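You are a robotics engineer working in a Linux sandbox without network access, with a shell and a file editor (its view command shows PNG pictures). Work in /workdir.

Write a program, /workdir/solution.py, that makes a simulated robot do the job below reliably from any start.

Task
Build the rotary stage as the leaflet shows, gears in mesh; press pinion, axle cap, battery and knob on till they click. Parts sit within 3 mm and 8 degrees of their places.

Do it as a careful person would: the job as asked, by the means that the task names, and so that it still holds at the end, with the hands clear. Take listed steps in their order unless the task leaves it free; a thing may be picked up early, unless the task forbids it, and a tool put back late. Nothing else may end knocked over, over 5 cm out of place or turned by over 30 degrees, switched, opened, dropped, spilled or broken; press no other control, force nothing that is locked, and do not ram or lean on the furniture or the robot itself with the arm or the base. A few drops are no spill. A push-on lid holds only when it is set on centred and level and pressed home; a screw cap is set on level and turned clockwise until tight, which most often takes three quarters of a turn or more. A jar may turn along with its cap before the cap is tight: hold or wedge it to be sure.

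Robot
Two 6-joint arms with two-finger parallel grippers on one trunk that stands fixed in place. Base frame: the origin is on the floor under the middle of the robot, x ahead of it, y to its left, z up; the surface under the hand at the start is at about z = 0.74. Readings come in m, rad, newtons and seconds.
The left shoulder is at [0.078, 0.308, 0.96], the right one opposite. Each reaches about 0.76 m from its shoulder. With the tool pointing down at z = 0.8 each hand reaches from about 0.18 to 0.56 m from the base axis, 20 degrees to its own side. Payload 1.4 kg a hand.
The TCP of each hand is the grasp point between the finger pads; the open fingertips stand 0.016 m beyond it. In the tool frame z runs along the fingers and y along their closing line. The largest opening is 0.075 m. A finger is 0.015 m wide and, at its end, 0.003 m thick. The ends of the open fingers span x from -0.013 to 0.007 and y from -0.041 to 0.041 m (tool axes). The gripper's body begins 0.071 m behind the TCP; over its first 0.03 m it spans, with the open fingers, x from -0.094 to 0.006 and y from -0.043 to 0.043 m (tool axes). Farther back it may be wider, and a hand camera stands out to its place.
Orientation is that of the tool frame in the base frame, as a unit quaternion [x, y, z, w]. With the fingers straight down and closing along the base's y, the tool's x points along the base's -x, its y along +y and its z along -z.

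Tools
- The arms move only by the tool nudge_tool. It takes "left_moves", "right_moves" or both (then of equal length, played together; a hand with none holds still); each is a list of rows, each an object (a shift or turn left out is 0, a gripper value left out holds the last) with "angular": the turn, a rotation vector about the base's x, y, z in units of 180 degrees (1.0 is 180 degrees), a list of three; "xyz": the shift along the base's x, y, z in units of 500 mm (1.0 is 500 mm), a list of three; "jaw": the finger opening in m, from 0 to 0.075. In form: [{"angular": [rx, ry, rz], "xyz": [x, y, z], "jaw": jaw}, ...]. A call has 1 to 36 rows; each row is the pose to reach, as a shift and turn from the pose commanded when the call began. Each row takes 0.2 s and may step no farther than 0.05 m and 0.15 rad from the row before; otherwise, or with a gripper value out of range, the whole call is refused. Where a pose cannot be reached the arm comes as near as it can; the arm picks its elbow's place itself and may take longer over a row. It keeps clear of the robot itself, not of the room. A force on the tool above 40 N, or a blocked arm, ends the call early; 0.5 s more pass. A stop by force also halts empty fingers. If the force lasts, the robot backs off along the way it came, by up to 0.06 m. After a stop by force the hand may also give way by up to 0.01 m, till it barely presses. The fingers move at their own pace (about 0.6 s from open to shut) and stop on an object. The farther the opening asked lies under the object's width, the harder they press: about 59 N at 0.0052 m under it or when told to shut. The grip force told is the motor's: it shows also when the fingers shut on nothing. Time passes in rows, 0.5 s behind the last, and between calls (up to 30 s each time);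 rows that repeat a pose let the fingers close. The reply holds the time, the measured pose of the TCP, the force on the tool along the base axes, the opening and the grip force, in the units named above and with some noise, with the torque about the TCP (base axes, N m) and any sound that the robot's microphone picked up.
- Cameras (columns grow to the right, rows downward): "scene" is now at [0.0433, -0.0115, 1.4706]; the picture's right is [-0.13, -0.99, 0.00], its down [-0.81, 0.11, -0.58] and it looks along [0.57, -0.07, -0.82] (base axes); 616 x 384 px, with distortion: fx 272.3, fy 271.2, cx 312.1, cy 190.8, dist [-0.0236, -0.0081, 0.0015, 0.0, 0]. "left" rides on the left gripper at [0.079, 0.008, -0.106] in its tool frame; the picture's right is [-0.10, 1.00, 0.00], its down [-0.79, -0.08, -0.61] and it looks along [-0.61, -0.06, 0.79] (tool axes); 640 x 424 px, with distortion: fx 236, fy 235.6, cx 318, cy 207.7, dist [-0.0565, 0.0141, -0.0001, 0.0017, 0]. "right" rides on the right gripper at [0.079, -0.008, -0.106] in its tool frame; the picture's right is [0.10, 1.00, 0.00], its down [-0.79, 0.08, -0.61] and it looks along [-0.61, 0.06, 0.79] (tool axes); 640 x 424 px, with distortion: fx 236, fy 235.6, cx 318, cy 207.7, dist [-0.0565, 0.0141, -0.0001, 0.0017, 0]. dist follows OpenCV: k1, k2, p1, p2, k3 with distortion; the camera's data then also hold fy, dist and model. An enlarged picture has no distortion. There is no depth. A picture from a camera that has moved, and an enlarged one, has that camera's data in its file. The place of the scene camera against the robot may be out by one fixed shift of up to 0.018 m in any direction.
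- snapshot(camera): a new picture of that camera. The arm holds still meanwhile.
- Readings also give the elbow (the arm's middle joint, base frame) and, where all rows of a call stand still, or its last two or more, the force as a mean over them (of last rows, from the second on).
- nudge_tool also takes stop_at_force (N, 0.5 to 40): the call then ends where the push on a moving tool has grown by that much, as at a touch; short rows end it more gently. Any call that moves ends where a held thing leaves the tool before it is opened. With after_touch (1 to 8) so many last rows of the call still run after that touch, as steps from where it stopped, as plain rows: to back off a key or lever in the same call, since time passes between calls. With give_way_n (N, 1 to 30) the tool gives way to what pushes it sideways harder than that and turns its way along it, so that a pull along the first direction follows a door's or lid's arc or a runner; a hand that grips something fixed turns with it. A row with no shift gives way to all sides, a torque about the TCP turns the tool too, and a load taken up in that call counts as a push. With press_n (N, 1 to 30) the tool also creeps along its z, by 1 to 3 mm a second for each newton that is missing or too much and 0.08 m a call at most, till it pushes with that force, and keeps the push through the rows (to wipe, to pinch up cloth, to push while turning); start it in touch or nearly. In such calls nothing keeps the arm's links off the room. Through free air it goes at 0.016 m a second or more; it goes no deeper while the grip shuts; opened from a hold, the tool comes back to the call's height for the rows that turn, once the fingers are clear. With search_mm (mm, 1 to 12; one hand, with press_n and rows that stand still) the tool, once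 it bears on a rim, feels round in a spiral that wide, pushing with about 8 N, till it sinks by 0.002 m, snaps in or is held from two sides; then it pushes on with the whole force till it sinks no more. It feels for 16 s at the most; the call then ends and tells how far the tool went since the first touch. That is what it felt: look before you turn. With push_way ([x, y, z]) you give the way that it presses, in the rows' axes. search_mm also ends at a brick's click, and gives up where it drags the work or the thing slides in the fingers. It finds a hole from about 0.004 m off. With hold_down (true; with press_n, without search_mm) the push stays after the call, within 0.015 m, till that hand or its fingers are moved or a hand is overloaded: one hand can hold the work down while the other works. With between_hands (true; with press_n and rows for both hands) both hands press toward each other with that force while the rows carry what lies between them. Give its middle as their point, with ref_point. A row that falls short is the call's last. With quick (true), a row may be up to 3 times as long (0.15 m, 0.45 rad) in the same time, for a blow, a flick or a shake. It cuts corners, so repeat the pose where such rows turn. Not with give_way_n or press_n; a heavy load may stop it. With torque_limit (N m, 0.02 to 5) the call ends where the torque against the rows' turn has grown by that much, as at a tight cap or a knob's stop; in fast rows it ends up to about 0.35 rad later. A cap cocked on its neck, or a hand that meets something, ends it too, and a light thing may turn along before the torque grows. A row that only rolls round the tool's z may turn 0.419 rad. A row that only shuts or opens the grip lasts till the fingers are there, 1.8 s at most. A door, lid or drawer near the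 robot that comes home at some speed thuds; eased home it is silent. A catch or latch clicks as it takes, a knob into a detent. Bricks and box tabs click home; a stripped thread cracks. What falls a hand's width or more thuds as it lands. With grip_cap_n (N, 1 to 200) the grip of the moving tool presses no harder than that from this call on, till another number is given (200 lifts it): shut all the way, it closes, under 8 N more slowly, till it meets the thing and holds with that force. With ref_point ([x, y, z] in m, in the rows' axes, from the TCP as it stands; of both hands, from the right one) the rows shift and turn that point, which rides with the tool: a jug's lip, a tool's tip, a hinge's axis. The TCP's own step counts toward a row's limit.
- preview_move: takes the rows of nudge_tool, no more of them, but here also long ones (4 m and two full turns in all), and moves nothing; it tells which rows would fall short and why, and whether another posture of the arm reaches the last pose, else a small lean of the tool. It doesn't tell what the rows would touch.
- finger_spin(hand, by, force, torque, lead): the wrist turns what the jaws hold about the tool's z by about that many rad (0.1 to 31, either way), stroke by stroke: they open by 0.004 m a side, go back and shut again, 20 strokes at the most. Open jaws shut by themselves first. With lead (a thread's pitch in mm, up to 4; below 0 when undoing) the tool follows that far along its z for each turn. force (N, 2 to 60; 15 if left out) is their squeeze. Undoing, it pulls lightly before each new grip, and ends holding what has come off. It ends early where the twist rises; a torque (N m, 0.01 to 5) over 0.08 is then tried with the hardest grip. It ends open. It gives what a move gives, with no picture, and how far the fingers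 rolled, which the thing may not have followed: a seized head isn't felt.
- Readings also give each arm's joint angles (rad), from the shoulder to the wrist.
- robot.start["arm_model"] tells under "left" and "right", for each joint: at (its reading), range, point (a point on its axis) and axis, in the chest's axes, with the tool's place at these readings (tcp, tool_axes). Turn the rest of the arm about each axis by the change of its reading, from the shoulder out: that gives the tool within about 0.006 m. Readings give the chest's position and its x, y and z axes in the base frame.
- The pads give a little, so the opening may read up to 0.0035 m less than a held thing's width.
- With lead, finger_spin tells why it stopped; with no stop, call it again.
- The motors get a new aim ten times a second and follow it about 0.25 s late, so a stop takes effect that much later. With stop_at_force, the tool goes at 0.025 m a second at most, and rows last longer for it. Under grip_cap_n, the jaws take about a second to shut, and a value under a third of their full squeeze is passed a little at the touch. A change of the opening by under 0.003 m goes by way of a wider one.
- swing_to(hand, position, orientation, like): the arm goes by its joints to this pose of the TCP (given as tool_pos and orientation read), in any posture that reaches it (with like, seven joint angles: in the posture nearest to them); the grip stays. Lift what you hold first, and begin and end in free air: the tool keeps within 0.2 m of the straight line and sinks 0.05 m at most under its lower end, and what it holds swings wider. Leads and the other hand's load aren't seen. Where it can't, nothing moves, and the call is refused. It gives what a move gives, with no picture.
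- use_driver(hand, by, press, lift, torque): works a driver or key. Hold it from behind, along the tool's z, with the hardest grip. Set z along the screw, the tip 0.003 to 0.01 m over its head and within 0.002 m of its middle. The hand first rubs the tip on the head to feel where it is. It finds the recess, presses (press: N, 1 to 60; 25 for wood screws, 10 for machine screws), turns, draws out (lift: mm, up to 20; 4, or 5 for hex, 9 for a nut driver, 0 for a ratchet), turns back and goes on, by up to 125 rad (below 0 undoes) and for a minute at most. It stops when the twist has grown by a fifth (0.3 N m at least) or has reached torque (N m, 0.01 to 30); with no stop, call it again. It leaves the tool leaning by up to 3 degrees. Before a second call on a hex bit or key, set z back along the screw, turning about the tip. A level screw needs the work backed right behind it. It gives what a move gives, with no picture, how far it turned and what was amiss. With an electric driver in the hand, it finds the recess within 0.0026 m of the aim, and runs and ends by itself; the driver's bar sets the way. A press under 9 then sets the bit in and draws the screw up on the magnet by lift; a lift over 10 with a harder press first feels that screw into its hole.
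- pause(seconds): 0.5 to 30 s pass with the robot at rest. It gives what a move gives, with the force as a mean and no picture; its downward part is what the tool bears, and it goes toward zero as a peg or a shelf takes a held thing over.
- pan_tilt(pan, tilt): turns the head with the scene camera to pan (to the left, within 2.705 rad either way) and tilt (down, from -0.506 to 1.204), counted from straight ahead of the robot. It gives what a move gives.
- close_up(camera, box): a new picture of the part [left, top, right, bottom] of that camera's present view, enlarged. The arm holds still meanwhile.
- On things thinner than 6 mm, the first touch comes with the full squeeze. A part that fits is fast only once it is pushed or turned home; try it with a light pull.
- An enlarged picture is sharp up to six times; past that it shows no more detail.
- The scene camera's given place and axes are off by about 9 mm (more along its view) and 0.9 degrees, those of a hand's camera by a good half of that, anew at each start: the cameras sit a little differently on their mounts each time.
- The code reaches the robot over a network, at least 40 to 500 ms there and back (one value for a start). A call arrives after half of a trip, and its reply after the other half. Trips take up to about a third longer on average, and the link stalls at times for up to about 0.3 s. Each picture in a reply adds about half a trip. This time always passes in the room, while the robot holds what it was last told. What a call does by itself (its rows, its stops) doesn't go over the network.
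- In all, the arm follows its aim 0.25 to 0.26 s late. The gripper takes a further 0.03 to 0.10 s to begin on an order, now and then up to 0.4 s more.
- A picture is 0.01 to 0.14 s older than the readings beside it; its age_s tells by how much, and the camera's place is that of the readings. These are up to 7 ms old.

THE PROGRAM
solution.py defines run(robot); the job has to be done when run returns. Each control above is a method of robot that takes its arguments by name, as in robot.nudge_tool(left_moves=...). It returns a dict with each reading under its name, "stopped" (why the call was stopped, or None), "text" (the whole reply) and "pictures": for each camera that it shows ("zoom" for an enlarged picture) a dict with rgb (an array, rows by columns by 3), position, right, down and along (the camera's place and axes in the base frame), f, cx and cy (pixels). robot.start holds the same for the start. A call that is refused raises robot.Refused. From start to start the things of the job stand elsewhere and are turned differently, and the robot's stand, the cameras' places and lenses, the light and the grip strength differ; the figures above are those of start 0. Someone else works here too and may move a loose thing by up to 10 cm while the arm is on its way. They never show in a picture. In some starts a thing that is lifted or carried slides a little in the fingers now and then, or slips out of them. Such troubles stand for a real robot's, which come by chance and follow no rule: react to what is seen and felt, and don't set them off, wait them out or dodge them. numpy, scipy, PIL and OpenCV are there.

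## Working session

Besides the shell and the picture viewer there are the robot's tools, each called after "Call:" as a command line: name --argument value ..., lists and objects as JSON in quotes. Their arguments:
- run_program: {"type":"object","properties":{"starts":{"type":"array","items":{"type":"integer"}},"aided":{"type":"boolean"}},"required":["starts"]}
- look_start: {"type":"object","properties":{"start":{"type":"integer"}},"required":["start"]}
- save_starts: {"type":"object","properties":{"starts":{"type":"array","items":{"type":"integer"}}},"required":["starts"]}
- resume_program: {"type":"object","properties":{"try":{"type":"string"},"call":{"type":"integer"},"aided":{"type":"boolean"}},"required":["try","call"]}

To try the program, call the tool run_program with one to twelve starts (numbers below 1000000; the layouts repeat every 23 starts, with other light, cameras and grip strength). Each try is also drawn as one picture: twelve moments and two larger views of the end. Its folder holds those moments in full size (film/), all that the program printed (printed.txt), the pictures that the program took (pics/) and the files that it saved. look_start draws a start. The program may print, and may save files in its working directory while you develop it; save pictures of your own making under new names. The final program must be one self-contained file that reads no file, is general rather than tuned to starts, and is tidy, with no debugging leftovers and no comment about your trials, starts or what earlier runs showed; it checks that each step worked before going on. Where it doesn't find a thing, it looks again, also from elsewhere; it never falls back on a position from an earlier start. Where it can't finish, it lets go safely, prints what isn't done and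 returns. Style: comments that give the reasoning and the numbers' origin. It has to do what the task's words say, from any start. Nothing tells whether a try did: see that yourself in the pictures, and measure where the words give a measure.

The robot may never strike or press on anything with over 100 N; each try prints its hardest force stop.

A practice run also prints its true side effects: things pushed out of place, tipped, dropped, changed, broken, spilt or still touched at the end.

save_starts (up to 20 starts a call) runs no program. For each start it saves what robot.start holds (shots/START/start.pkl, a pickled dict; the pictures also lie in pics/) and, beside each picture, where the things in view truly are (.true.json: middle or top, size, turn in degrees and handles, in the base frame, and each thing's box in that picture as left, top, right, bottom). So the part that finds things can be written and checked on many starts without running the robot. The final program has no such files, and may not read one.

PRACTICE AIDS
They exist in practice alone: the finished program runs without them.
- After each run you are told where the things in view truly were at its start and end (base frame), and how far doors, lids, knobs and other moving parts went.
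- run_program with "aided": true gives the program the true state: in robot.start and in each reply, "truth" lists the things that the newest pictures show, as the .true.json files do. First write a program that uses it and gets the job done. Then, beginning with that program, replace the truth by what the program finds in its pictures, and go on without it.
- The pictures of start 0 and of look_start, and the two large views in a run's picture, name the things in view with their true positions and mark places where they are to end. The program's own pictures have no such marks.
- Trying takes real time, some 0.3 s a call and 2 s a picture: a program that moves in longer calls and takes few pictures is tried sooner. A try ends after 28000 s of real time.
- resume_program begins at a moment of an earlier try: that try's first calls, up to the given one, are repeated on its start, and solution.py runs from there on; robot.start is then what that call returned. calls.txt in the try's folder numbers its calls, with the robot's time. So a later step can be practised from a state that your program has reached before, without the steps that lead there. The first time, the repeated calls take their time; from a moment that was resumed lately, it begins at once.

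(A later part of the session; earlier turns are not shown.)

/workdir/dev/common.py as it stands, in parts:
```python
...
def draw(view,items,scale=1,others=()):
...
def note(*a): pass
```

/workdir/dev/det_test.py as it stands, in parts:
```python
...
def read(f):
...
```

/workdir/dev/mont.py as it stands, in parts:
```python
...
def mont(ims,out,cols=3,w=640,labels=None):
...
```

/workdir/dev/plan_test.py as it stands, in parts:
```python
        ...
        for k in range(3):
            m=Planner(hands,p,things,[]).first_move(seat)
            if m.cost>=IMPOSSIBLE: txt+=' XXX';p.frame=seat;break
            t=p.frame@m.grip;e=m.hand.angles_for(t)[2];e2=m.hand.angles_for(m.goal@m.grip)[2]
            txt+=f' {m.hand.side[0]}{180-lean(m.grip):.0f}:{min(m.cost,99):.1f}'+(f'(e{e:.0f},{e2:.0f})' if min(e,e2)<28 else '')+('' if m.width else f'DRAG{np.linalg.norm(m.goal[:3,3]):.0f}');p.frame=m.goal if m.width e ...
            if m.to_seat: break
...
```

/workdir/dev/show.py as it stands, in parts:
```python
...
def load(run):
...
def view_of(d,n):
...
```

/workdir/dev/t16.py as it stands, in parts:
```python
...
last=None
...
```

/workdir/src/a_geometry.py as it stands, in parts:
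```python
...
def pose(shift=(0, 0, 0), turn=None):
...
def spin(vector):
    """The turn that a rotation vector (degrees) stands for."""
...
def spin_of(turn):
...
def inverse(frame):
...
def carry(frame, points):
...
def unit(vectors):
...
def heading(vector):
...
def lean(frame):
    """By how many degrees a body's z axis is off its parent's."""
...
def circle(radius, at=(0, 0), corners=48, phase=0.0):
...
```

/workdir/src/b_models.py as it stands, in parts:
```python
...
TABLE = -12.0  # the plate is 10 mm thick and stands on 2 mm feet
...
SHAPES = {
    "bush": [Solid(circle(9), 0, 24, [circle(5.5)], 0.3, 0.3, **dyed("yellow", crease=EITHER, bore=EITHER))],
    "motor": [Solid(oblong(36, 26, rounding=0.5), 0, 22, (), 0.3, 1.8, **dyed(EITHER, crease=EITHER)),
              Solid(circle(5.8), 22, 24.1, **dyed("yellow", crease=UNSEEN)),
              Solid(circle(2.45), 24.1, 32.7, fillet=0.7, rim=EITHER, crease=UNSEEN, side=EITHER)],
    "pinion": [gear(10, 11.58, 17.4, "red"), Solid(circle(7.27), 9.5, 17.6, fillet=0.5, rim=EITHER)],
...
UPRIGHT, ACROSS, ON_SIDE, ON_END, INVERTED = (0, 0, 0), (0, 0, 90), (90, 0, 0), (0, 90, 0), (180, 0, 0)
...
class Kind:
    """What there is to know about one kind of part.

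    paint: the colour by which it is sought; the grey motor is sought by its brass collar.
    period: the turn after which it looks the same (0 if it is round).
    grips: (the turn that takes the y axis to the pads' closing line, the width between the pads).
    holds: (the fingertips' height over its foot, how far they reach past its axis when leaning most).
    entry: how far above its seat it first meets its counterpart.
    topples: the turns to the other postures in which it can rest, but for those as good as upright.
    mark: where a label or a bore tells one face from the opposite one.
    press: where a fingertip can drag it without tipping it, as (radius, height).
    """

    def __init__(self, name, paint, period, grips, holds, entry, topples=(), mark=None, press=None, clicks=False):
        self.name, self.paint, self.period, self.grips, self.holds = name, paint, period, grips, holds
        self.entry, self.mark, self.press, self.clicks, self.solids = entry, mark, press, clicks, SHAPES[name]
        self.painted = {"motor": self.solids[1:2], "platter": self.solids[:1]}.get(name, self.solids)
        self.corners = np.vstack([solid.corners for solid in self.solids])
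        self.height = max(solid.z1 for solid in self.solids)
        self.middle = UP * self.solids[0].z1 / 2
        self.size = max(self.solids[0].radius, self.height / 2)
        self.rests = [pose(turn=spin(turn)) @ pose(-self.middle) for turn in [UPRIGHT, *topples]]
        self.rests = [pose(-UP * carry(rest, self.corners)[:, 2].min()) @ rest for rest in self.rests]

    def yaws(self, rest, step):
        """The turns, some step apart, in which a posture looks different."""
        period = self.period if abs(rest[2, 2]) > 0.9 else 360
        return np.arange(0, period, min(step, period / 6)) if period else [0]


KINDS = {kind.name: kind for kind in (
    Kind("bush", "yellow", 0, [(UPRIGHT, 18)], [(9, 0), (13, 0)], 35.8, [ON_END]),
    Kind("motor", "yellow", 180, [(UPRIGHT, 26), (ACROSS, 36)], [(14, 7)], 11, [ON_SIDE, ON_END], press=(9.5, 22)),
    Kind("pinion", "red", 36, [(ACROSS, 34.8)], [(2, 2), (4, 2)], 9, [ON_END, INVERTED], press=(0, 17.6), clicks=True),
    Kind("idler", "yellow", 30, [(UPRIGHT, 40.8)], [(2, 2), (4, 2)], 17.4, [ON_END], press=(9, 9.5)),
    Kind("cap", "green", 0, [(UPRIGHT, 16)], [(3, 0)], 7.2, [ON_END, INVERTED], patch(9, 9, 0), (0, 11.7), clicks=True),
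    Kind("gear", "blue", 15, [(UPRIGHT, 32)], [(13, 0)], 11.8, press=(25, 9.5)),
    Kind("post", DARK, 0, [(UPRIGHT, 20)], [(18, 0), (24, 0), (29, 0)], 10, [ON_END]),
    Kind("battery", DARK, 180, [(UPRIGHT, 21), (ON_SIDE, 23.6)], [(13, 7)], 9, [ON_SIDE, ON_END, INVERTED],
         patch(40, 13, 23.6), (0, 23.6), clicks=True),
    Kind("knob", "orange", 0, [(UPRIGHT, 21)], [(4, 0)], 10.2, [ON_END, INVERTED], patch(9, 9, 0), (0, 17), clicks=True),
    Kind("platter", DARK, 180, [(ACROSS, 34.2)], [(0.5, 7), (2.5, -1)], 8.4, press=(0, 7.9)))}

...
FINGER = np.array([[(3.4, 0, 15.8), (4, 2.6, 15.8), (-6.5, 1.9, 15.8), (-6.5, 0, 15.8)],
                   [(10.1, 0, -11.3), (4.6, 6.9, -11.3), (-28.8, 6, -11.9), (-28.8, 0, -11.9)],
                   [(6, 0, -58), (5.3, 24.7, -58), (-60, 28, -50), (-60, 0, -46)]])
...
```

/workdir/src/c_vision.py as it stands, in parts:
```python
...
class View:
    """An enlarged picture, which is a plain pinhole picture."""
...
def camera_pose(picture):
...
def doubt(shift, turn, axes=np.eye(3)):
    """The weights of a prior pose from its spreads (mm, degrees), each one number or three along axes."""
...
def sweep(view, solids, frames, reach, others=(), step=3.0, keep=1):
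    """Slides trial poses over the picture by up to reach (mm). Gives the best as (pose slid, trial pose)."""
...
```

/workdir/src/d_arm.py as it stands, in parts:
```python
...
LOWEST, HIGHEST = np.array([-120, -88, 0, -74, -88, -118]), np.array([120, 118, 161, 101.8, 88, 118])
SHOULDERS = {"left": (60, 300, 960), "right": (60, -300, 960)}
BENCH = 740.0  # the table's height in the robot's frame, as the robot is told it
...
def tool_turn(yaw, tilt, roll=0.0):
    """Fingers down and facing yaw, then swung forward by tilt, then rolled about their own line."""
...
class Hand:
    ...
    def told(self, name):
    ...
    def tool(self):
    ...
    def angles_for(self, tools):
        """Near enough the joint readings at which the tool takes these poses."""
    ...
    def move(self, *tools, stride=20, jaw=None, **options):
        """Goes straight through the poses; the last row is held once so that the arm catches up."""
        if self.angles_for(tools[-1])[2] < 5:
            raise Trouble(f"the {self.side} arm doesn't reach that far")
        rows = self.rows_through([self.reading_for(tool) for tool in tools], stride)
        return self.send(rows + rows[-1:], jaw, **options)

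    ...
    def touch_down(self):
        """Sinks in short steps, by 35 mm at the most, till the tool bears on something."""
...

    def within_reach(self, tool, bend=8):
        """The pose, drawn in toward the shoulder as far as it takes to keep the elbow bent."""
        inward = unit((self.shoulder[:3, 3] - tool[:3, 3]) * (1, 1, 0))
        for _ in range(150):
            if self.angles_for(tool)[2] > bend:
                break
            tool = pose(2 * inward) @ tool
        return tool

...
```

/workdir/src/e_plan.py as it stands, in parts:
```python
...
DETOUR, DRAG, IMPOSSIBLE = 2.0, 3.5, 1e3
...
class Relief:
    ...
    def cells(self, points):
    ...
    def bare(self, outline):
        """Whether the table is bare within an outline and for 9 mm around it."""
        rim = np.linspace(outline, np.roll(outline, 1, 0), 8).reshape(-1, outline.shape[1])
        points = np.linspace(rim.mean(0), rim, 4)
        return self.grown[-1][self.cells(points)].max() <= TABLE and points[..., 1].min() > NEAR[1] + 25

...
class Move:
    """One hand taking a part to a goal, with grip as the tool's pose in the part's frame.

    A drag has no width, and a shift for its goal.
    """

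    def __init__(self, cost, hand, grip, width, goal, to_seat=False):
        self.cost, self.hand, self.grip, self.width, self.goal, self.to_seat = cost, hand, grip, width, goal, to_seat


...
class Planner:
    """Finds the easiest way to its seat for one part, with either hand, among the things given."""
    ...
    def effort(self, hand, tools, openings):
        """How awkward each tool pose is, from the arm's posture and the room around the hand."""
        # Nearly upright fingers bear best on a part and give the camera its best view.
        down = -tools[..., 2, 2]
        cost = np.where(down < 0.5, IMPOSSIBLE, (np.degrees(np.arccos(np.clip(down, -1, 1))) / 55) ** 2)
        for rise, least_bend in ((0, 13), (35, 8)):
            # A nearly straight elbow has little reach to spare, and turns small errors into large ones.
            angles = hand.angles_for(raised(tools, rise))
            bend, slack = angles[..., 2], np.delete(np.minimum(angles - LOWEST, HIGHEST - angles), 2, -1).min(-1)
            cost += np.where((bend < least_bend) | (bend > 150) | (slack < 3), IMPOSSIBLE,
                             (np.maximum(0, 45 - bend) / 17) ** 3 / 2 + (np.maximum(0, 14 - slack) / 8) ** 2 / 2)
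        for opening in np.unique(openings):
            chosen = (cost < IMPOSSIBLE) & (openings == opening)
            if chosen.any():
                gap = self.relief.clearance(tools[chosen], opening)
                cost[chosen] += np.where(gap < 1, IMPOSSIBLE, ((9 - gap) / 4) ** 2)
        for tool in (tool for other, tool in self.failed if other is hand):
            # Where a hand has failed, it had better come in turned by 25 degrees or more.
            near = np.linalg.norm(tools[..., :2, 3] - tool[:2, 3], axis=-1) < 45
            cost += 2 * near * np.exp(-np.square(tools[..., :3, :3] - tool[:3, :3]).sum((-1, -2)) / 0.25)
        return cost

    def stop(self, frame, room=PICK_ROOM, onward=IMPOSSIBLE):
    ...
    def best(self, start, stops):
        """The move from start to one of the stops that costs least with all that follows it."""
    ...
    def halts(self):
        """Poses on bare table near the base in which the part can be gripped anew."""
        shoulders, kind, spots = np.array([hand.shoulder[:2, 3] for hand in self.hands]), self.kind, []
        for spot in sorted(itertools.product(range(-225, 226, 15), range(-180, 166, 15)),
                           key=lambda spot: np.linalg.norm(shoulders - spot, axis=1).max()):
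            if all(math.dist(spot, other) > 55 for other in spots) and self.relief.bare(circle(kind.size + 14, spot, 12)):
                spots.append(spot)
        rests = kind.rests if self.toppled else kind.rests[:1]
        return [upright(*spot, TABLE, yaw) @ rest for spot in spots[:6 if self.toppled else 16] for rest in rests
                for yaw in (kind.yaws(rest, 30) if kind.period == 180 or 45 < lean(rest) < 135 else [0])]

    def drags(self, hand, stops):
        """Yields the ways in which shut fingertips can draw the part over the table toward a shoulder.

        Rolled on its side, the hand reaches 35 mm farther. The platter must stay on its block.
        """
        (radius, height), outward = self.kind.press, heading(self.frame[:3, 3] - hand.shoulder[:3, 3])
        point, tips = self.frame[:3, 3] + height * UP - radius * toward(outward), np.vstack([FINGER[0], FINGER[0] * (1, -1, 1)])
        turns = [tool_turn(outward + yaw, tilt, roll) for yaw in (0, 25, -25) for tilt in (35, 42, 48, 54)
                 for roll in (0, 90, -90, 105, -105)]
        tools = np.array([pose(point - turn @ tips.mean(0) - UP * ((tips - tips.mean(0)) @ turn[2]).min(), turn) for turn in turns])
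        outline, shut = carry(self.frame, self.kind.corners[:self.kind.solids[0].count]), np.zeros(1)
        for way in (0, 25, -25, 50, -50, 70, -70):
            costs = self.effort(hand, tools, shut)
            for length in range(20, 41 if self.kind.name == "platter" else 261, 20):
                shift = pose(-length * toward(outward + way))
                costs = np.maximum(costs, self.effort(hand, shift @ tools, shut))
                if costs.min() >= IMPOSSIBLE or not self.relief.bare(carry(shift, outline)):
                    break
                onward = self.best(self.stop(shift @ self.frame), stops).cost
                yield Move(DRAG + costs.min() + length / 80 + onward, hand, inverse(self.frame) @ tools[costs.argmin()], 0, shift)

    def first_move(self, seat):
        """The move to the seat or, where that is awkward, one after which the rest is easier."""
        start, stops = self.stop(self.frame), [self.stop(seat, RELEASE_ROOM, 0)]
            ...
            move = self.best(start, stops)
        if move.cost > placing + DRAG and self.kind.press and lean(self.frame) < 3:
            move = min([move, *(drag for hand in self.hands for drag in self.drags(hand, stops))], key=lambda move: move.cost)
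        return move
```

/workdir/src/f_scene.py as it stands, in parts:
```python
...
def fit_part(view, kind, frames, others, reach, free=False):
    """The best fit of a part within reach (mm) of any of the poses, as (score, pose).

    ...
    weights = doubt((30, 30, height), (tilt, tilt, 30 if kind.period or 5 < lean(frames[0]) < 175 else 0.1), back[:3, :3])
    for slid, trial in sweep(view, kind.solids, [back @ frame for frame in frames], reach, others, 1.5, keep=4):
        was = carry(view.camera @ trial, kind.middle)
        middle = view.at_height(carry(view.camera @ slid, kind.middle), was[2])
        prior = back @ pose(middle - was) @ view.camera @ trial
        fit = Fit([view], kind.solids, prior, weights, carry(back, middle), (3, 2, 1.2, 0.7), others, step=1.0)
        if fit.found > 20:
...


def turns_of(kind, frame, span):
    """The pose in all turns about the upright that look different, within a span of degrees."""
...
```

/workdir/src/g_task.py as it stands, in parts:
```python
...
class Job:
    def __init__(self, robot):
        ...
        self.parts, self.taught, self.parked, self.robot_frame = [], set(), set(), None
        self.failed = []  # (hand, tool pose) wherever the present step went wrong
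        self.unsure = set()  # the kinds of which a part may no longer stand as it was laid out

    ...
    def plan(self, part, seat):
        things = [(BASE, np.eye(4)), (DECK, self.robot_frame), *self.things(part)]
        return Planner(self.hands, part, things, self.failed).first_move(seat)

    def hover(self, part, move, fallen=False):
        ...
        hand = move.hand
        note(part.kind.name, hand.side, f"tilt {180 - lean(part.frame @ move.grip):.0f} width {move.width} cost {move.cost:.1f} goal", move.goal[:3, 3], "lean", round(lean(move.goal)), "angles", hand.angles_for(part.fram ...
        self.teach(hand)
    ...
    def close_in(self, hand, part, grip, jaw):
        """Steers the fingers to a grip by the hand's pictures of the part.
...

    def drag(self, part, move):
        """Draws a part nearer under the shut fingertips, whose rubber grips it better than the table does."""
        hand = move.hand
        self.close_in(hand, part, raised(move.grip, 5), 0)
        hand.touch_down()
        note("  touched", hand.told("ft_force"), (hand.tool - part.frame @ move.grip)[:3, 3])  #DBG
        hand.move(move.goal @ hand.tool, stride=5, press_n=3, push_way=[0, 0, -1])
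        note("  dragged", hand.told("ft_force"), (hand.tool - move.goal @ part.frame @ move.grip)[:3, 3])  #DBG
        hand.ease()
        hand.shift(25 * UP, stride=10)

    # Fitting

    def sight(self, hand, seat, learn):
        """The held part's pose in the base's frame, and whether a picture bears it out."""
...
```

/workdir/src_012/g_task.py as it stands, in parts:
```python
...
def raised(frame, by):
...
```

Call:
resume_program --try "013_start67" --call 70 --aided true

```text
start 67: the program ran to its end; ended at 133 s after 6 calls; force stops 2, the hardest at 40 N; side effects: none; picture: runs/014_start67/film.png
truly, at the start (base frame, m): roller post middle [0.533, 0.381, 0.764], turned 15.0 degrees; roller post middle [0.394, 0.217, 0.764], turned 124.0 degrees; roller post middle [0.444, -0.142, 0.764], turned 112.0 degrees; brass bush middle [0.477, 0.278, 0.752], turned -80.0 degrees; gear motor middle [0.53, -0.299, 0.756], turned -13.0 degrees; yellow idler gear middle [0.474, -0.211, 0.745], turned 86.0 degrees; blue drive gear middle [0.752, -0.172, 0.752], turned 12.0 degrees; stage platter middle [0.628, 0.235, 0.759], turned -75.0 degrees; red pinion middle [0.716, -0.01, 0.749], turned 112.0 degrees; axle cap middle [0.405, -0.221, 0.746], turned 156.0 degrees; stage battery middle [0.593, -0.365, 0.752], turned -95.0 degrees; speed knob middle [0.427, 0.133, 0.748], turned -130.0 degrees; platter rest middle [0.628, 0.235, 0.75], turned -85.0 degrees; stage base middle [0.568, -0.005, 0.767], turned -90.0 degrees; beech test block middle [0.463, -0.745, 0.757], turned -85.0 degrees
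truly, at the end (base frame, m): roller post middle [0.533, 0.381, 0.764], turned 15.0 degrees; roller post middle [0.394, 0.217, 0.764], turned 124.0 degrees; roller post middle [0.444, -0.142, 0.764], turned 112.0 degrees; brass bush middle [0.477, 0.278, 0.752], turned -80.0 degrees; gear motor middle [0.53, -0.299, 0.756], turned -13.0 degrees; yellow idler gear middle [0.474, -0.211, 0.745], turned 86.0 degrees; blue drive gear middle [0.752, -0.172, 0.752], turned 12.0 degrees; stage platter middle [0.628, 0.235, 0.759], turned -75.0 degrees; red pinion middle [0.69, -0.085, 0.749], turned 117.0 degrees; axle cap middle [0.405, -0.221, 0.746], turned 156.0 degrees; stage battery middle [0.593, -0.365, 0.752], turned -95.0 degrees; speed knob middle [0.427, 0.133, 0.748], turned -130.0 degrees; stage base middle [0.568, -0.005, 0.767], turned -90.0 degrees; rotary stage leaflet middle [0.865, 0.125, 0.873], turned -94.0 degrees; platter rest middle [0.628, 0.235, 0.75], turned -85.0 degrees
128.9 [0.7057, -0.076, 0.8062] [ 17.5  81.6   0.   22.4  27.9  79.3 -14.9] [-5.4, -1.6, 9.3] [0.21, 0.1, -0.04]
130.5 [0.6916, -0.0803, 0.7762] [ 17.5  83.1   0.   23.6  29.7  79.2 -14.8] [4.8, 2.3, -1.7] [-0.05, 0.09, 0.02]
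131.6 [0.6916, -0.08, 0.7751] [ 17.5  83.1   0.   23.9  29.4  79.2 -14.8] [6.7, 3.0, -2.8] [-0.02, 0.04, -0.02]
132.7 [0.6916, -0.08, 0.7751] [ 17.5  83.1   0.   23.9  29.4  79.2 -14.8] [6.4, 2.4, -1.5] [0.0, 0.01, -0.02]
```

```bash
cd /workdir; python3 - <<'EOF'
p='src/d_arm.py';s=open(p).read()
s=s.replace("def within_reach(self, tool, bend=8):","def within_reach(self, tool, bend=LEAST_BEND):")
s=s.replace("if self.angles_for(tools[-1])[2] < 5:","if self.angles_for(tools[-1])[2] < LEAST_BEND - 4:")
s=s.replace('''SHOULDERS = {"left"''','''LEAST_BEND = 16  # of the elbow; that is 5 mm short of full stretch, near which the arm swings about
SHOULDERS = {"left"''')
open(p,'w').write(s)

p='src/b_models.py';s=open(p).read()
s=s.replace("    press: where a fingertip can drag it without tipping it, as (radius, height).","    catches: where a fingertip can drag it without tipping it: in a hole, behind it or, if it is light, on it.")
s=s.replace("mark=None, press=None, clicks=False):","mark=None, catches=(), clicks=False):")
s=s.replace("self.entry, self.mark, self.press, self.clicks, self.solids = entry, mark, press, clicks, SHAPES[name]","self.entry, self.mark, self.catches, self.clicks, self.solids = entry, mark, catches, clicks, SHAPES[name]")
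s=s.replace("press=(9.5, 22)),","\n         catches=[(10, 0, 22), (-10, 0, 22)]),").replace("[ON_SIDE, ON_END], \n","[ON_SIDE, ON_END],\n")
s=s.replace("press=(0, 17.6)","catches=[(0, 0, 17.6)]").replace("press=(9, 9.5)","catches=[(0, 0, 9.5)]").replace("(0, 11.7), clicks","[(0, 0, 11.7)], clicks")
s=s.replace("press=(25, 9.5)","catches=[(0, 0, 19)]").replace("(0, 23.6), clicks","[(0, 19, 19), (0, -19, 19), (46, 0, 19), (-46, 0, 19)], clicks").replace("(0, 17), clicks","[(0, 0, 17)], clicks")
s=s.replace("press=(0, 7.9)","catches=[(31, 0, 4), (-31, 0, 4)]")
open(p,'w').write(s)

p='src/e_plan.py';s=open(p).read()
s=s.replace("for rise, least_bend in ((0, 13), (35, 8)):","for rise, least_bend in ((0, LEAST_BEND + 5), (35, LEAST_BEND - 3)):")
s=s.replace('''        """Whether the table is bare within an outline and for 9 mm around it."""''','''        """Whether the table is bare within an outline and for 4 mm around it."""''')
s=s.replace("self.grown[-1][self.cells(points)].max() <= TABLE","self.grown[2][self.cells(points)].max() <= TABLE")
s=s.replace("circle(kind.size + 14, spot, 12)","circle(kind.size + 19, spot, 12)")
s=s.replace("    A drag has no width, and a shift for its goal.","    A drag has no width, and for its goal a list of shifts to pass through.")
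a=s.index("    def drags(self");b=s.index("    def first_move")
s=s[:a]+'''    def best_drag(self, hand, stops, leash, move):
        """The move given, or a better one in which shut fingertips draw the part over bare table.

        Rolled on its side, the hand reaches 35 mm farther. Paths grow in steps of 15 mm toward the
        shoulder or across, and stay within leash of where they began.
        """
        outward, tip = heading((self.frame - hand.shoulder)[:3, 3]), FINGER[0].mean(0) * (1, 0, 1)
        turns = [tool_turn(outward + yaw, tilt, roll) for yaw in (0, 25, -25) for tilt in (30, 38, 45, 52, 58)
                 for roll in (0, 90, -90, 105, -105)]
        points = carry(self.frame, self.kind.catches)
        tools = np.array([pose(point - turn @ tip, turn) for point in points for turn in turns])
        # From behind a part, a finger only draws it across the side that it touches.
        behind = self.kind.name == "battery"
        pulls = np.repeat(unit((self.frame[:3, 3] - points) * (1, 1, 0)), len(turns), 0)
        outline, shut = carry(self.frame, self.kind.corners[:self.kind.solids[0].count]), np.zeros(1)
        paths, seen = [([np.zeros(3)], self.effort(hand, tools, shut))], set()
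        for path, costs in paths:
            spent = DRAG + costs.min() + np.linalg.norm(np.diff(path, axis=0), axis=1).sum() / 80
            if spent > move.cost:
                continue
            total = spent + self.best(self.stop(pose(path[-1]) @ self.frame), stops).cost
            if total < move.cost and len(path) > 1:
                move = Move(total, hand, inverse(self.frame) @ tools[costs.argmin()], 0, path[1:])
            for step in np.array([(1, 0, 0), (1, 1, 0), (1, -1, 0), (0, 1, 0), (0, -1, 0)]) @ spin(-UP * outward) * -15:
                shift = path[-1] + step
                if tuple(shift.round(1)) in seen or np.linalg.norm(shift) > leash or not self.relief.bare(outline + shift):
                    continue
                onward = np.maximum(costs + IMPOSSIBLE * behind * (pulls @ unit(step) < 0.6), self.effort(hand, pose(shift) @ tools, shut))
                if onward.min() < IMPOSSIBLE:
                    seen.add(tuple(shift.round(1)))
                    paths.append((path + [shift], onward))
        return move

'''+s[b:]
s=s.replace('''    def first_move(self, seat):
        """The move to the seat or, where that is awkward, one after which the rest is easier."""''','''    def first_move(self, seat, leash):
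        """The move to the seat or, where that is awkward, one after which the rest is easier."""''')
s=s.replace('''        if move.cost > placing + DRAG and self.kind.press and lean(self.frame) < 3:
            move = min([move, *(drag for hand in self.hands for drag in self.drags(hand, stops))], key=lambda move: move.cost)
''','''        if move.cost > placing + DRAG and self.kind.catches and lean(self.frame) < 3:
            for hand in self.hands:
                move = self.best_drag(hand, stops, leash, move)
''')
open(p,'w').write(s)

p='src/f_scene.py';s=open(p).read()
s=s.replace('''    for slid, trial in sweep(view, kind.solids, [back @ frame for frame in frames], reach, others, 1.5, keep=4):
''','''    # Sliding a large part near the camera changes its size in the picture, by 4 mm at most between trials.
    away = frames[0][:3, 3] - view.camera[:3, 3]
    count = int(kind.size * reach / np.linalg.norm(away) / 4)
    trials = [back @ pose(unit(away * (1, 1, 0)) * reach * k / (count + 1)) @ frame for frame in frames for k in range(-count, count + 1)]
    reaches = [wide for wide in (8, 5) if wide < min(reach, kind.size / 8)] + [3, 2, 1.2, 0.7]
    for slid, trial in sweep(view, kind.solids, trials, reach, others, 1.5, keep=4):
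''')
s=s.replace("carry(back, middle), (3, 2, 1.2, 0.7), others, step=1.0)","carry(back, middle), reaches, others, step=1.0)")
open(p,'w').write(s)

p='src/g_task.py';s=open(p).read()
s=s.replace('''        return Planner(self.hands, part, things, self.failed).first_move(seat)
''','''        leash = 250
        if part.kind.name == "platter":
            # It has to stay on its block, 90 mm wide, and a block that comes along within 50 mm of its place.
            self.block = part.middle if self.block is None else self.block
            leash = 46 - np.linalg.norm(part.middle - self.block)
        return Planner(self.hands, part, things, self.failed).first_move(seat, leash)
''')
s=s.replace('''        self.failed = []  # (hand''','''        self.block = None  # where the platter was laid out
        self.failed = []  # (hand''')
s=s.replace('''cost {move.cost:.1f} goal", move.goal[:3, 3], "lean", round(lean(move.goal)), "angles"''','''cost {move.cost:.1f} goal", *((move.goal[:3, 3], "lean", round(lean(move.goal))) if move.width else (move.goal[-1], len(move.goal))), "angles"''')
a=s.index("    def drag(self");b=s.index("    # Fitting")
s=s[:a]+'''    def drag(self, part, move):
        """Draws a part nearer with the shut fingertips. Pressing bends the arm, so it falls some 10 mm behind."""
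        hand = move.hand
        self.close_in(hand, part, raised(move.grip, 10), 0)
        start = hand.tool
        hand.touch_down()
        note("  touched", hand.told("ft_force"), (hand.tool - part.frame @ move.grip)[:3, 3])  #DBG
        start[2, 3] = hand.tool[2, 3]
        path = [*move.goal, move.goal[-1] + 10 * unit(move.goal[-1])]
        hand.move(hand.tool, *(pose(shift) @ start for shift in path), stride=4, press_n=4, push_way=[0, 0, -1])
        note("  dragged", hand.told("ft_force"), (hand.tool - part.frame @ move.grip)[:3, 3] - move.goal[-1])  #DBG
        hand.shift(UP * (30 + 3 * hand.push), stride=10)

'''+s[b:]
open(p,'w').write(s)
p='dev/plan_test.py';s=open(p).read()
s=s.replace("first_move(seat)","first_move(seat,(46 if k==0 else 0) if name=='platter' else 250)").replace("e2=m.hand.angles_for(m.goal@m.grip)[2]","g=m.goal if m.width else pose(m.goal[-1])@p.frame;e2=m.hand.angles_for(g@m.grip)[2]")
s=s.replace("f'DRAG{np.linalg.norm(m.goal[:3,3]):.0f}');p.frame=m.goal if m.width else m.goal@p.frame","f'DRAG{np.linalg.norm(m.goal[-1]):.0f}/{len(m.goal)}');p.frame=g").replace("180-lean(m.grip)","180-lean(t)")
open(p,'w').write(s)
EOF
cd dev; (python3 plan_test.py 0 1 2 3 4 5 6 7 8 9 10 > /tmp/d0.txt & python3 plan_test.py 11 12 13 14 15 16 17 18 19 20 21 22 > /tmp/d1.txt; wait); cat /tmp/d0.txt /tmp/d1.txt | grep -v "s $"; cat > t17.py <<'EOF'
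from show import *
import time
d,L=load('013_start46');v=View(view_of(d,18));v.camera=L['cams'][18];k=KINDS['platter']
f=max([f for f in L['fits'] if f['kind']=='platter' and f['n']<10],key=lambda f:f['share']);f=L['cams'][f['n']]@f['frame']
t0=time.time();s,g=fit_part(v,k,turns_of(k,f,36),[],25);print(s,(g-f)[:3,3],time.time()-t0)
EOF
python3 t17.py
```

```text
0 1s platter r52:6.9DRAG42/2 l53:1.9
2 3s battery r38:5.5DRAG120/8 r0:0.0
3 2s battery r30:6.0DRAG45/3 r46:1.5
5 2s battery r52:6.8DRAG150/10 r27:0.5
8 1s motor l27:3.9 l27:0.5
10 1s platter l58:9.5DRAG45/3 l56:3.6
12 2s idler r46:3.0 | gear r52:6.7DRAG75/5 r42:1.2
13 1s pinion r50:4.2
15 2s battery l30:4.5DRAG45/3 l0:0.1
16 1s idler l42:5.1(e21,78)
18 1s idler r46:2.7 | post r50:2.6
21 3s pinion r52:10.6DRAG148/8 r38:1.0 | gear r53:5.8(e21,60) | battery r30:4.9DRAG45/3 r27:0.5
0.13314711359404097 [ 14.57 -37.2   -6.83] 1.862856388092041
```

```bash
cd /workdir/dev; grep taught ../runs/013_start46/notes.txt | cut -c1-220; cat >> t17.py <<'EOF'
back=inverse(v.camera);print('cam',v.camera[:3,3],'platter',f[:3,3])
ims=[draw(v,[(k.solids,back@f,(0,255,0))],1)]
for reaches in ((30,20,12,8,5,3,2,1.2),):
    F=Fit([v],k.solids,back@f,doubt((30,30,10),(3,3,30),back[:3,:3]),carry(back,f[:3,3]),reaches);g=v.camera@F.frame;print(F.share,(g-f)[:3,3],lean(g),spin_of(g[:3,:3]@f[:3,:3].T))
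    ims.append(draw(v,[(k.solids,F.frame,(0,255,0))],1))
mont(ims,'/workdir/pics/m.png',2,640)
EOF
python3 t17.py
```

```text
[16] left taught 3 [ -4.3 -17.4  -8.8  -0.5  -0.3  -1.4  -4.4  -0.4   0.6   0.    0.2   0.1   0.1   0.    0.    0.   -0.2  -0.1] mount [-5.7  1.7 -0.5]
[32] right taught 3 [-15.8  10.6  -3.5   0.2   0.8   0.5   1.1   0.3   1.1   0.   -0.1   0.1  -0.    0.    0.    0.1  -0.4  -0.1] mount [-0.2 -0.9 -2.2]
0.13314711359404097 [ 14.57 -37.2   -6.83] 2.0617105960845947
cam [-302.64  -19.22  146.  ] platter [-267.72   85.14    8.64]
0.20521945432977462 [ 13.14 -23.51  -6.21] 16.969061879360854 [-16.28  -4.41   8.03]
```

View /workdir/pics/m.png

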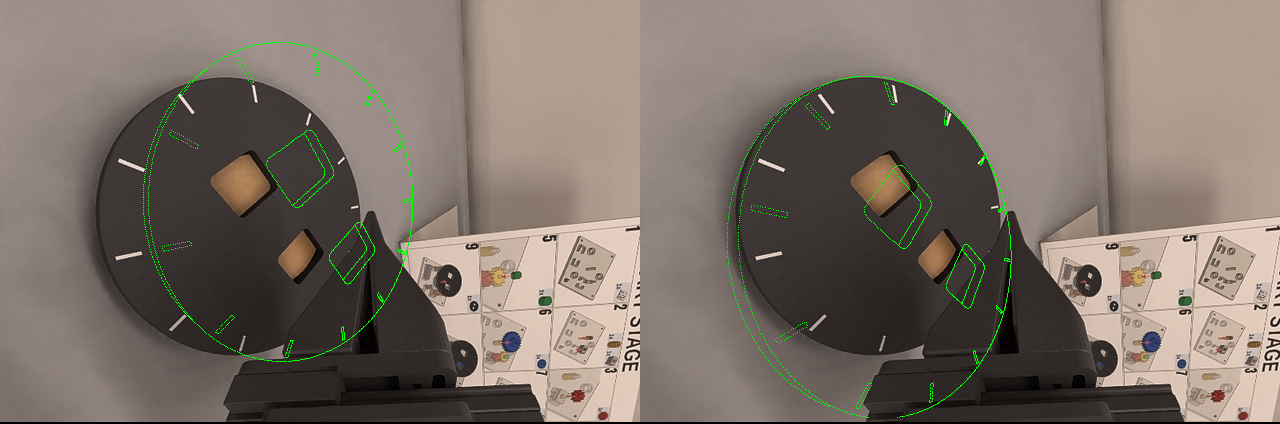

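```bash
cd /workdir/dev; python3 t16.py 013_start46 left 17 | cut -c1-250; cat > t18.py <<'EOF'
from show import *
rows=[]
for run in sorted(glob.glob('../runs/01[023]*')):
    d,L=load(os.path.basename(run));r0=L['log'][0][2];last=r0
    def rd(r,s): return pose(1000*np.array(r[s+'_tool_pos']),Rotation.from_quat(r[s+'_orientation']).as_matrix())
    M={s:inverse(rd(r0,s))@camera_pose(r0['pictures'][s]) for s in SHOULDERS}
    for n,(name,k,r) in enumerate(L['log']):
        if 'left_tool_pos' in r: last=r
        if name=='close_up' and k['camera']!='scene':
            s=k['camera'];t=camera_pose(r['pictures']['zoom'])@inverse(M[s]);e=np.linalg.norm((t-rd(last,s))[:3,3]);el=np.degrees(last[s+'_joint angles'][3])-13
            rows.append((e,el))
            if e>2: print(os.path.basename(run),n,round(e,1),'elbow',round(el),r['pictures']['zoom'].get('age_s'))
R=np.array(rows);print(len(R),np.percentile(R[:,0],[50,90,99]))
EOF
python3 t18.py | tail -30
```

```text
17 from [373.5   4.1 887.2] [-47.6  52.9  36.2  95.7   1.  -41.5]
    row [690.2   1.2 829.4] [-29.9  78.5  14.4  44.2   4.1 -95.9]
    row [705.1   8.2 829.4] [-28.9  79.1  15.7  39.1   4.4 -99.3]
    row [720.   15.1 829.4] [ -27.8   80.6   15.5   34.7    4.4 -102.7]
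    row [720.1  15.  796.4] [ -27.8   84.4   15.2   31.1    4.4 -102.7]
    row [720.1  15.  796.4] [ -27.8   84.4   15.2   31.1    4.4 -102.7]
   got [720.5  15.5 799.9] [  27.6   83.9    0.    29.2   17.8   94.  -102.8] [0.4, -0.9, 1.4] [0.01, 0.01, -0.01] t 37.4 {'stopped': None, "left joints allow a turn about the tool's z of": [0.175, -0.175]}
012_start60 171 2.3 elbow 61 0.044
012_start60 175 2.2 elbow 65 0.021
012_start60 358 2.2 elbow 37 0.025
012_start60 359 2.2 elbow 37 0.043
012_start60 361 2.0 elbow 43 0.038
012_start60 363 2.1 elbow 43 0.023
012_start60 365 2.2 elbow 45 0.041
012_start60 369 2.4 elbow 45 0.023
012_start60 371 2.0 elbow 45 0.034
012_start60 376 2.2 elbow 42 0.028
012_start62 138 2.7 elbow 7 0.085
012_start64 371 4.8 elbow 7 0.053
012_start64 380 3.3 elbow 4 0.025
012_start64 381 2.1 elbow 4 0.042
012_start64 484 2.1 elbow 58 0.037
012_start64 559 2.1 elbow 55 0.039
012_start64 600 2.1 elbow 83 0.031
012_start64 640 2.1 elbow 46 0.052
012_start64 642 2.1 elbow 46 0.037
012_start65 99 2.0 elbow 102 0.03
012_start65 101 2.2 elbow 105 0.022
012_start65 103 2.2 elbow 105 0.04
013_start46 39 2.2 elbow 36 0.052
013_start46 61 2.3 elbow 39 0.033
013_start46 63 2.0 elbow 39 0.05
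013_start46 67 2.2 elbow 40 0.044
013_start46 96 2.1 elbow 41 0.026
013_start67 47 2.4 elbow 11 0.046
013_start67 71 2.9 elbow 9 0.027
2175 [0.85 1.58 2.29]
```

```bash
cd /workdir; cat > solution.py <<'EOF'
import numpy as np
def show(r): print(r['t'],r['left_tool_pos'],np.degrees(r['left_joint angles']).round(1),r['left_ft_force'])
def run(robot):
    show(robot.start)
    for k in range(3):
        p=robot.close_up(camera='left',box=[0,0,640,424])['pictures']['zoom'];print(p['position'],p['along'],p['f'],p['cx'],p['cy'],p['age_s'])
        show(robot.pause(seconds=0.5))
EOF
cd dev; python3 - <<'EOF'
from show import *
d,L=load('013_start46');print(L['log'][18][1],L['log'][18][2]['pictures'])
EOF
```

```text
{'camera': 'left', 'box': [27, 13, 523, 342]} {'zoom': {'position': array([0.69, 0.11, 0.89]), 'right': array([ 0.42, -0.58,  0.7 ]), 'down': array([-0.89, -0.43,  0.18]), 'along': array([ 0.2 , -0.7 , -0.69]), 'f': 284.6, 'cx': 377.5, 'cy': 249.4, 'age_s': 0.05}}
```

Call:
resume_program --try "013_start46" --call 17 --aided true

```text
start 46: the program ran to its end; ended at 41 s after 6 calls; force stops 0; side effects: none; picture: runs/015_start46/film.png
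truly, at the start (base frame, m): roller post middle [0.63, 0.14, 0.764], turned -64.0 degrees; roller post middle [0.622, 0.21, 0.764], turned -38.0 degrees; roller post middle [0.418, 0.05, 0.764], turned 88.0 degrees; brass bush middle [0.471, 0.072, 0.752], turned -160.0 degrees; gear motor middle [0.645, -0.221, 0.756], turned 33.0 degrees; yellow idler gear middle [0.42, -0.473, 0.745], turned -40.0 degrees; blue drive gear middle [0.373, -0.362, 0.752], turned -147.0 degrees; stage platter middle [0.718, 0.006, 0.759], turned -111.0 degrees; red pinion middle [0.352, -0.252, 0.749], turned -120.0 degrees; axle cap middle [0.274, -0.094, 0.746], turned -44.0 degrees; stage battery middle [0.255, -0.32, 0.752], turned -20.0 degrees; speed knob middle [0.233, -0.182, 0.748], turned -50.0 degrees; stage base middle [0.469, -0.122, 0.767], turned -135.0 degrees
truly, at the end (base frame, m): roller post middle [0.418, 0.05, 0.764], turned 88.0 degrees; brass bush middle [0.471, 0.072, 0.752], turned -160.0 degrees; gear motor middle [0.645, -0.221, 0.756], turned 33.0 degrees; yellow idler gear middle [0.42, -0.473, 0.745], turned -40.0 degrees; blue drive gear middle [0.373, -0.362, 0.752], turned -147.0 degrees; stage platter middle [0.718, 0.006, 0.759], turned -111.0 degrees; red pinion middle [0.352, -0.252, 0.749], turned -120.0 degrees; axle cap middle [0.274, -0.094, 0.746], turned -44.0 degrees; stage battery middle [0.255, -0.32, 0.752], turned -20.0 degrees; speed knob middle [0.233, -0.182, 0.748], turned -50.0 degrees; platter rest middle [0.718, 0.006, 0.75], turned -121.0 degrees; stage base middle [0.469, -0.122, 0.767], turned -135.0 degrees; gelatin box middle [0.016, -0.716, 0.755], turned -127.0 degrees; bouillon box middle [-0.058, -0.642, 0.756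], turned -141.0 degrees; rotary stage leaflet middle [0.709, -0.389, 0.873], turned -134.0 degrees; beech test block middle [-0.129, -0.571, 0.757], turned -130.0 degrees
37.4 [0.7206, 0.0156, 0.7998] [  27.6   83.9    0.    29.2   17.8   94.  -102.8] [0.3, -1.0, 1.3]
[0.6918 0.1081 0.8931] [ 0.2014 -0.6961 -0.6892] 222.6 320.4 206.9 0.04
38.5 [0.7196, 0.0161, 0.7972] [  27.6   83.9    0.    29.5   17.8   94.  -102.8] [0.3, -0.5, 0.7]
[0.6913 0.1083 0.8911] [ 0.198  -0.6942 -0.692 ] 222.6 320.4 206.9 0.039
39.7 [0.7195, 0.0162, 0.7971] [  27.6   83.9    0.    29.5   17.8   94.  -102.9] [1.2, -0.9, 0.2]
[0.6913 0.1083 0.8909] [ 0.1979 -0.6941 -0.6922] 222.6 320.4 206.9 0.028
40.8 [0.7195, 0.0163, 0.7969] [  27.6   83.9    0.    29.5   17.8   94.  -102.9] [1.2, -0.2, 1.3]
```

```bash
cd /workdir; ls; ls src dev runs; wc -l src/*.py; cat dev/build.sh
```

```text
__pycache__
dev
pics
runs
shots
solution.py
src
src_012
start0
dev:
an6.py
an6b.pkl
an6b.py
an6c.py
an6d.py
build.sh
bundle.py
calbase.py
calbase2.py
calfing.py
calfing2.py
calfing3.py
calfing4.py
calparts.py
calparts2.py
common.py
det_test.py
far.py
fric.py
kin.py
kin0.py
lib0.py
mkset.py
mont.py
plan_test.py
plot.py
show.py
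surveys.pkl
t1.py
t10.py
t11.py
t12.py
t13.py
t14.py
t15.py
t16.py
t17.py
t18.py
t2.py
t3.py
t4.py
t5.py
t6.py
t7.py
t8.py
t9.py
tail0.py
tail1.py
tail2.py
tail3.py
tail_drag.py
tri0.py

runs:
003_start4
004_start4
005_start4
006_start14
006_start8
006_start9
007_start4
008_start23
008_start24
008_start25
008_start26
008_start27
008_start28
008_start29
008_start30
009_start31
009_start33
009_start35
009_start36
009_start38
009_start41
009_start44
009_start45
010_start47
010_start50
010_start52
010_start54
011_start0
012_start55
012_start57
012_start59
012_start60
012_start62
012_start63
012_start64
012_start65
013_start46
013_start48
013_start58
013_start67
014_start67
015_start46

src:
a_geometry.py
b_models.py
c_vision.py
d_arm.py
e_plan.py
f_scene.py
g_task.py
  219 src/a_geometry.py
  153 src/b_models.py
  171 src/c_vision.py
  346 src/d_arm.py
  209 src/e_plan.py
  252 src/f_scene.py
  433 src/g_task.py
 1783 total
#!/bin/bash
# usage: build.sh tailfile...   (dev build)
cd /workdir; cat src/*.py dev/tail0.py "$@" > solution.py; python3 -m py_compile solution.py && wc -l solution.py
```

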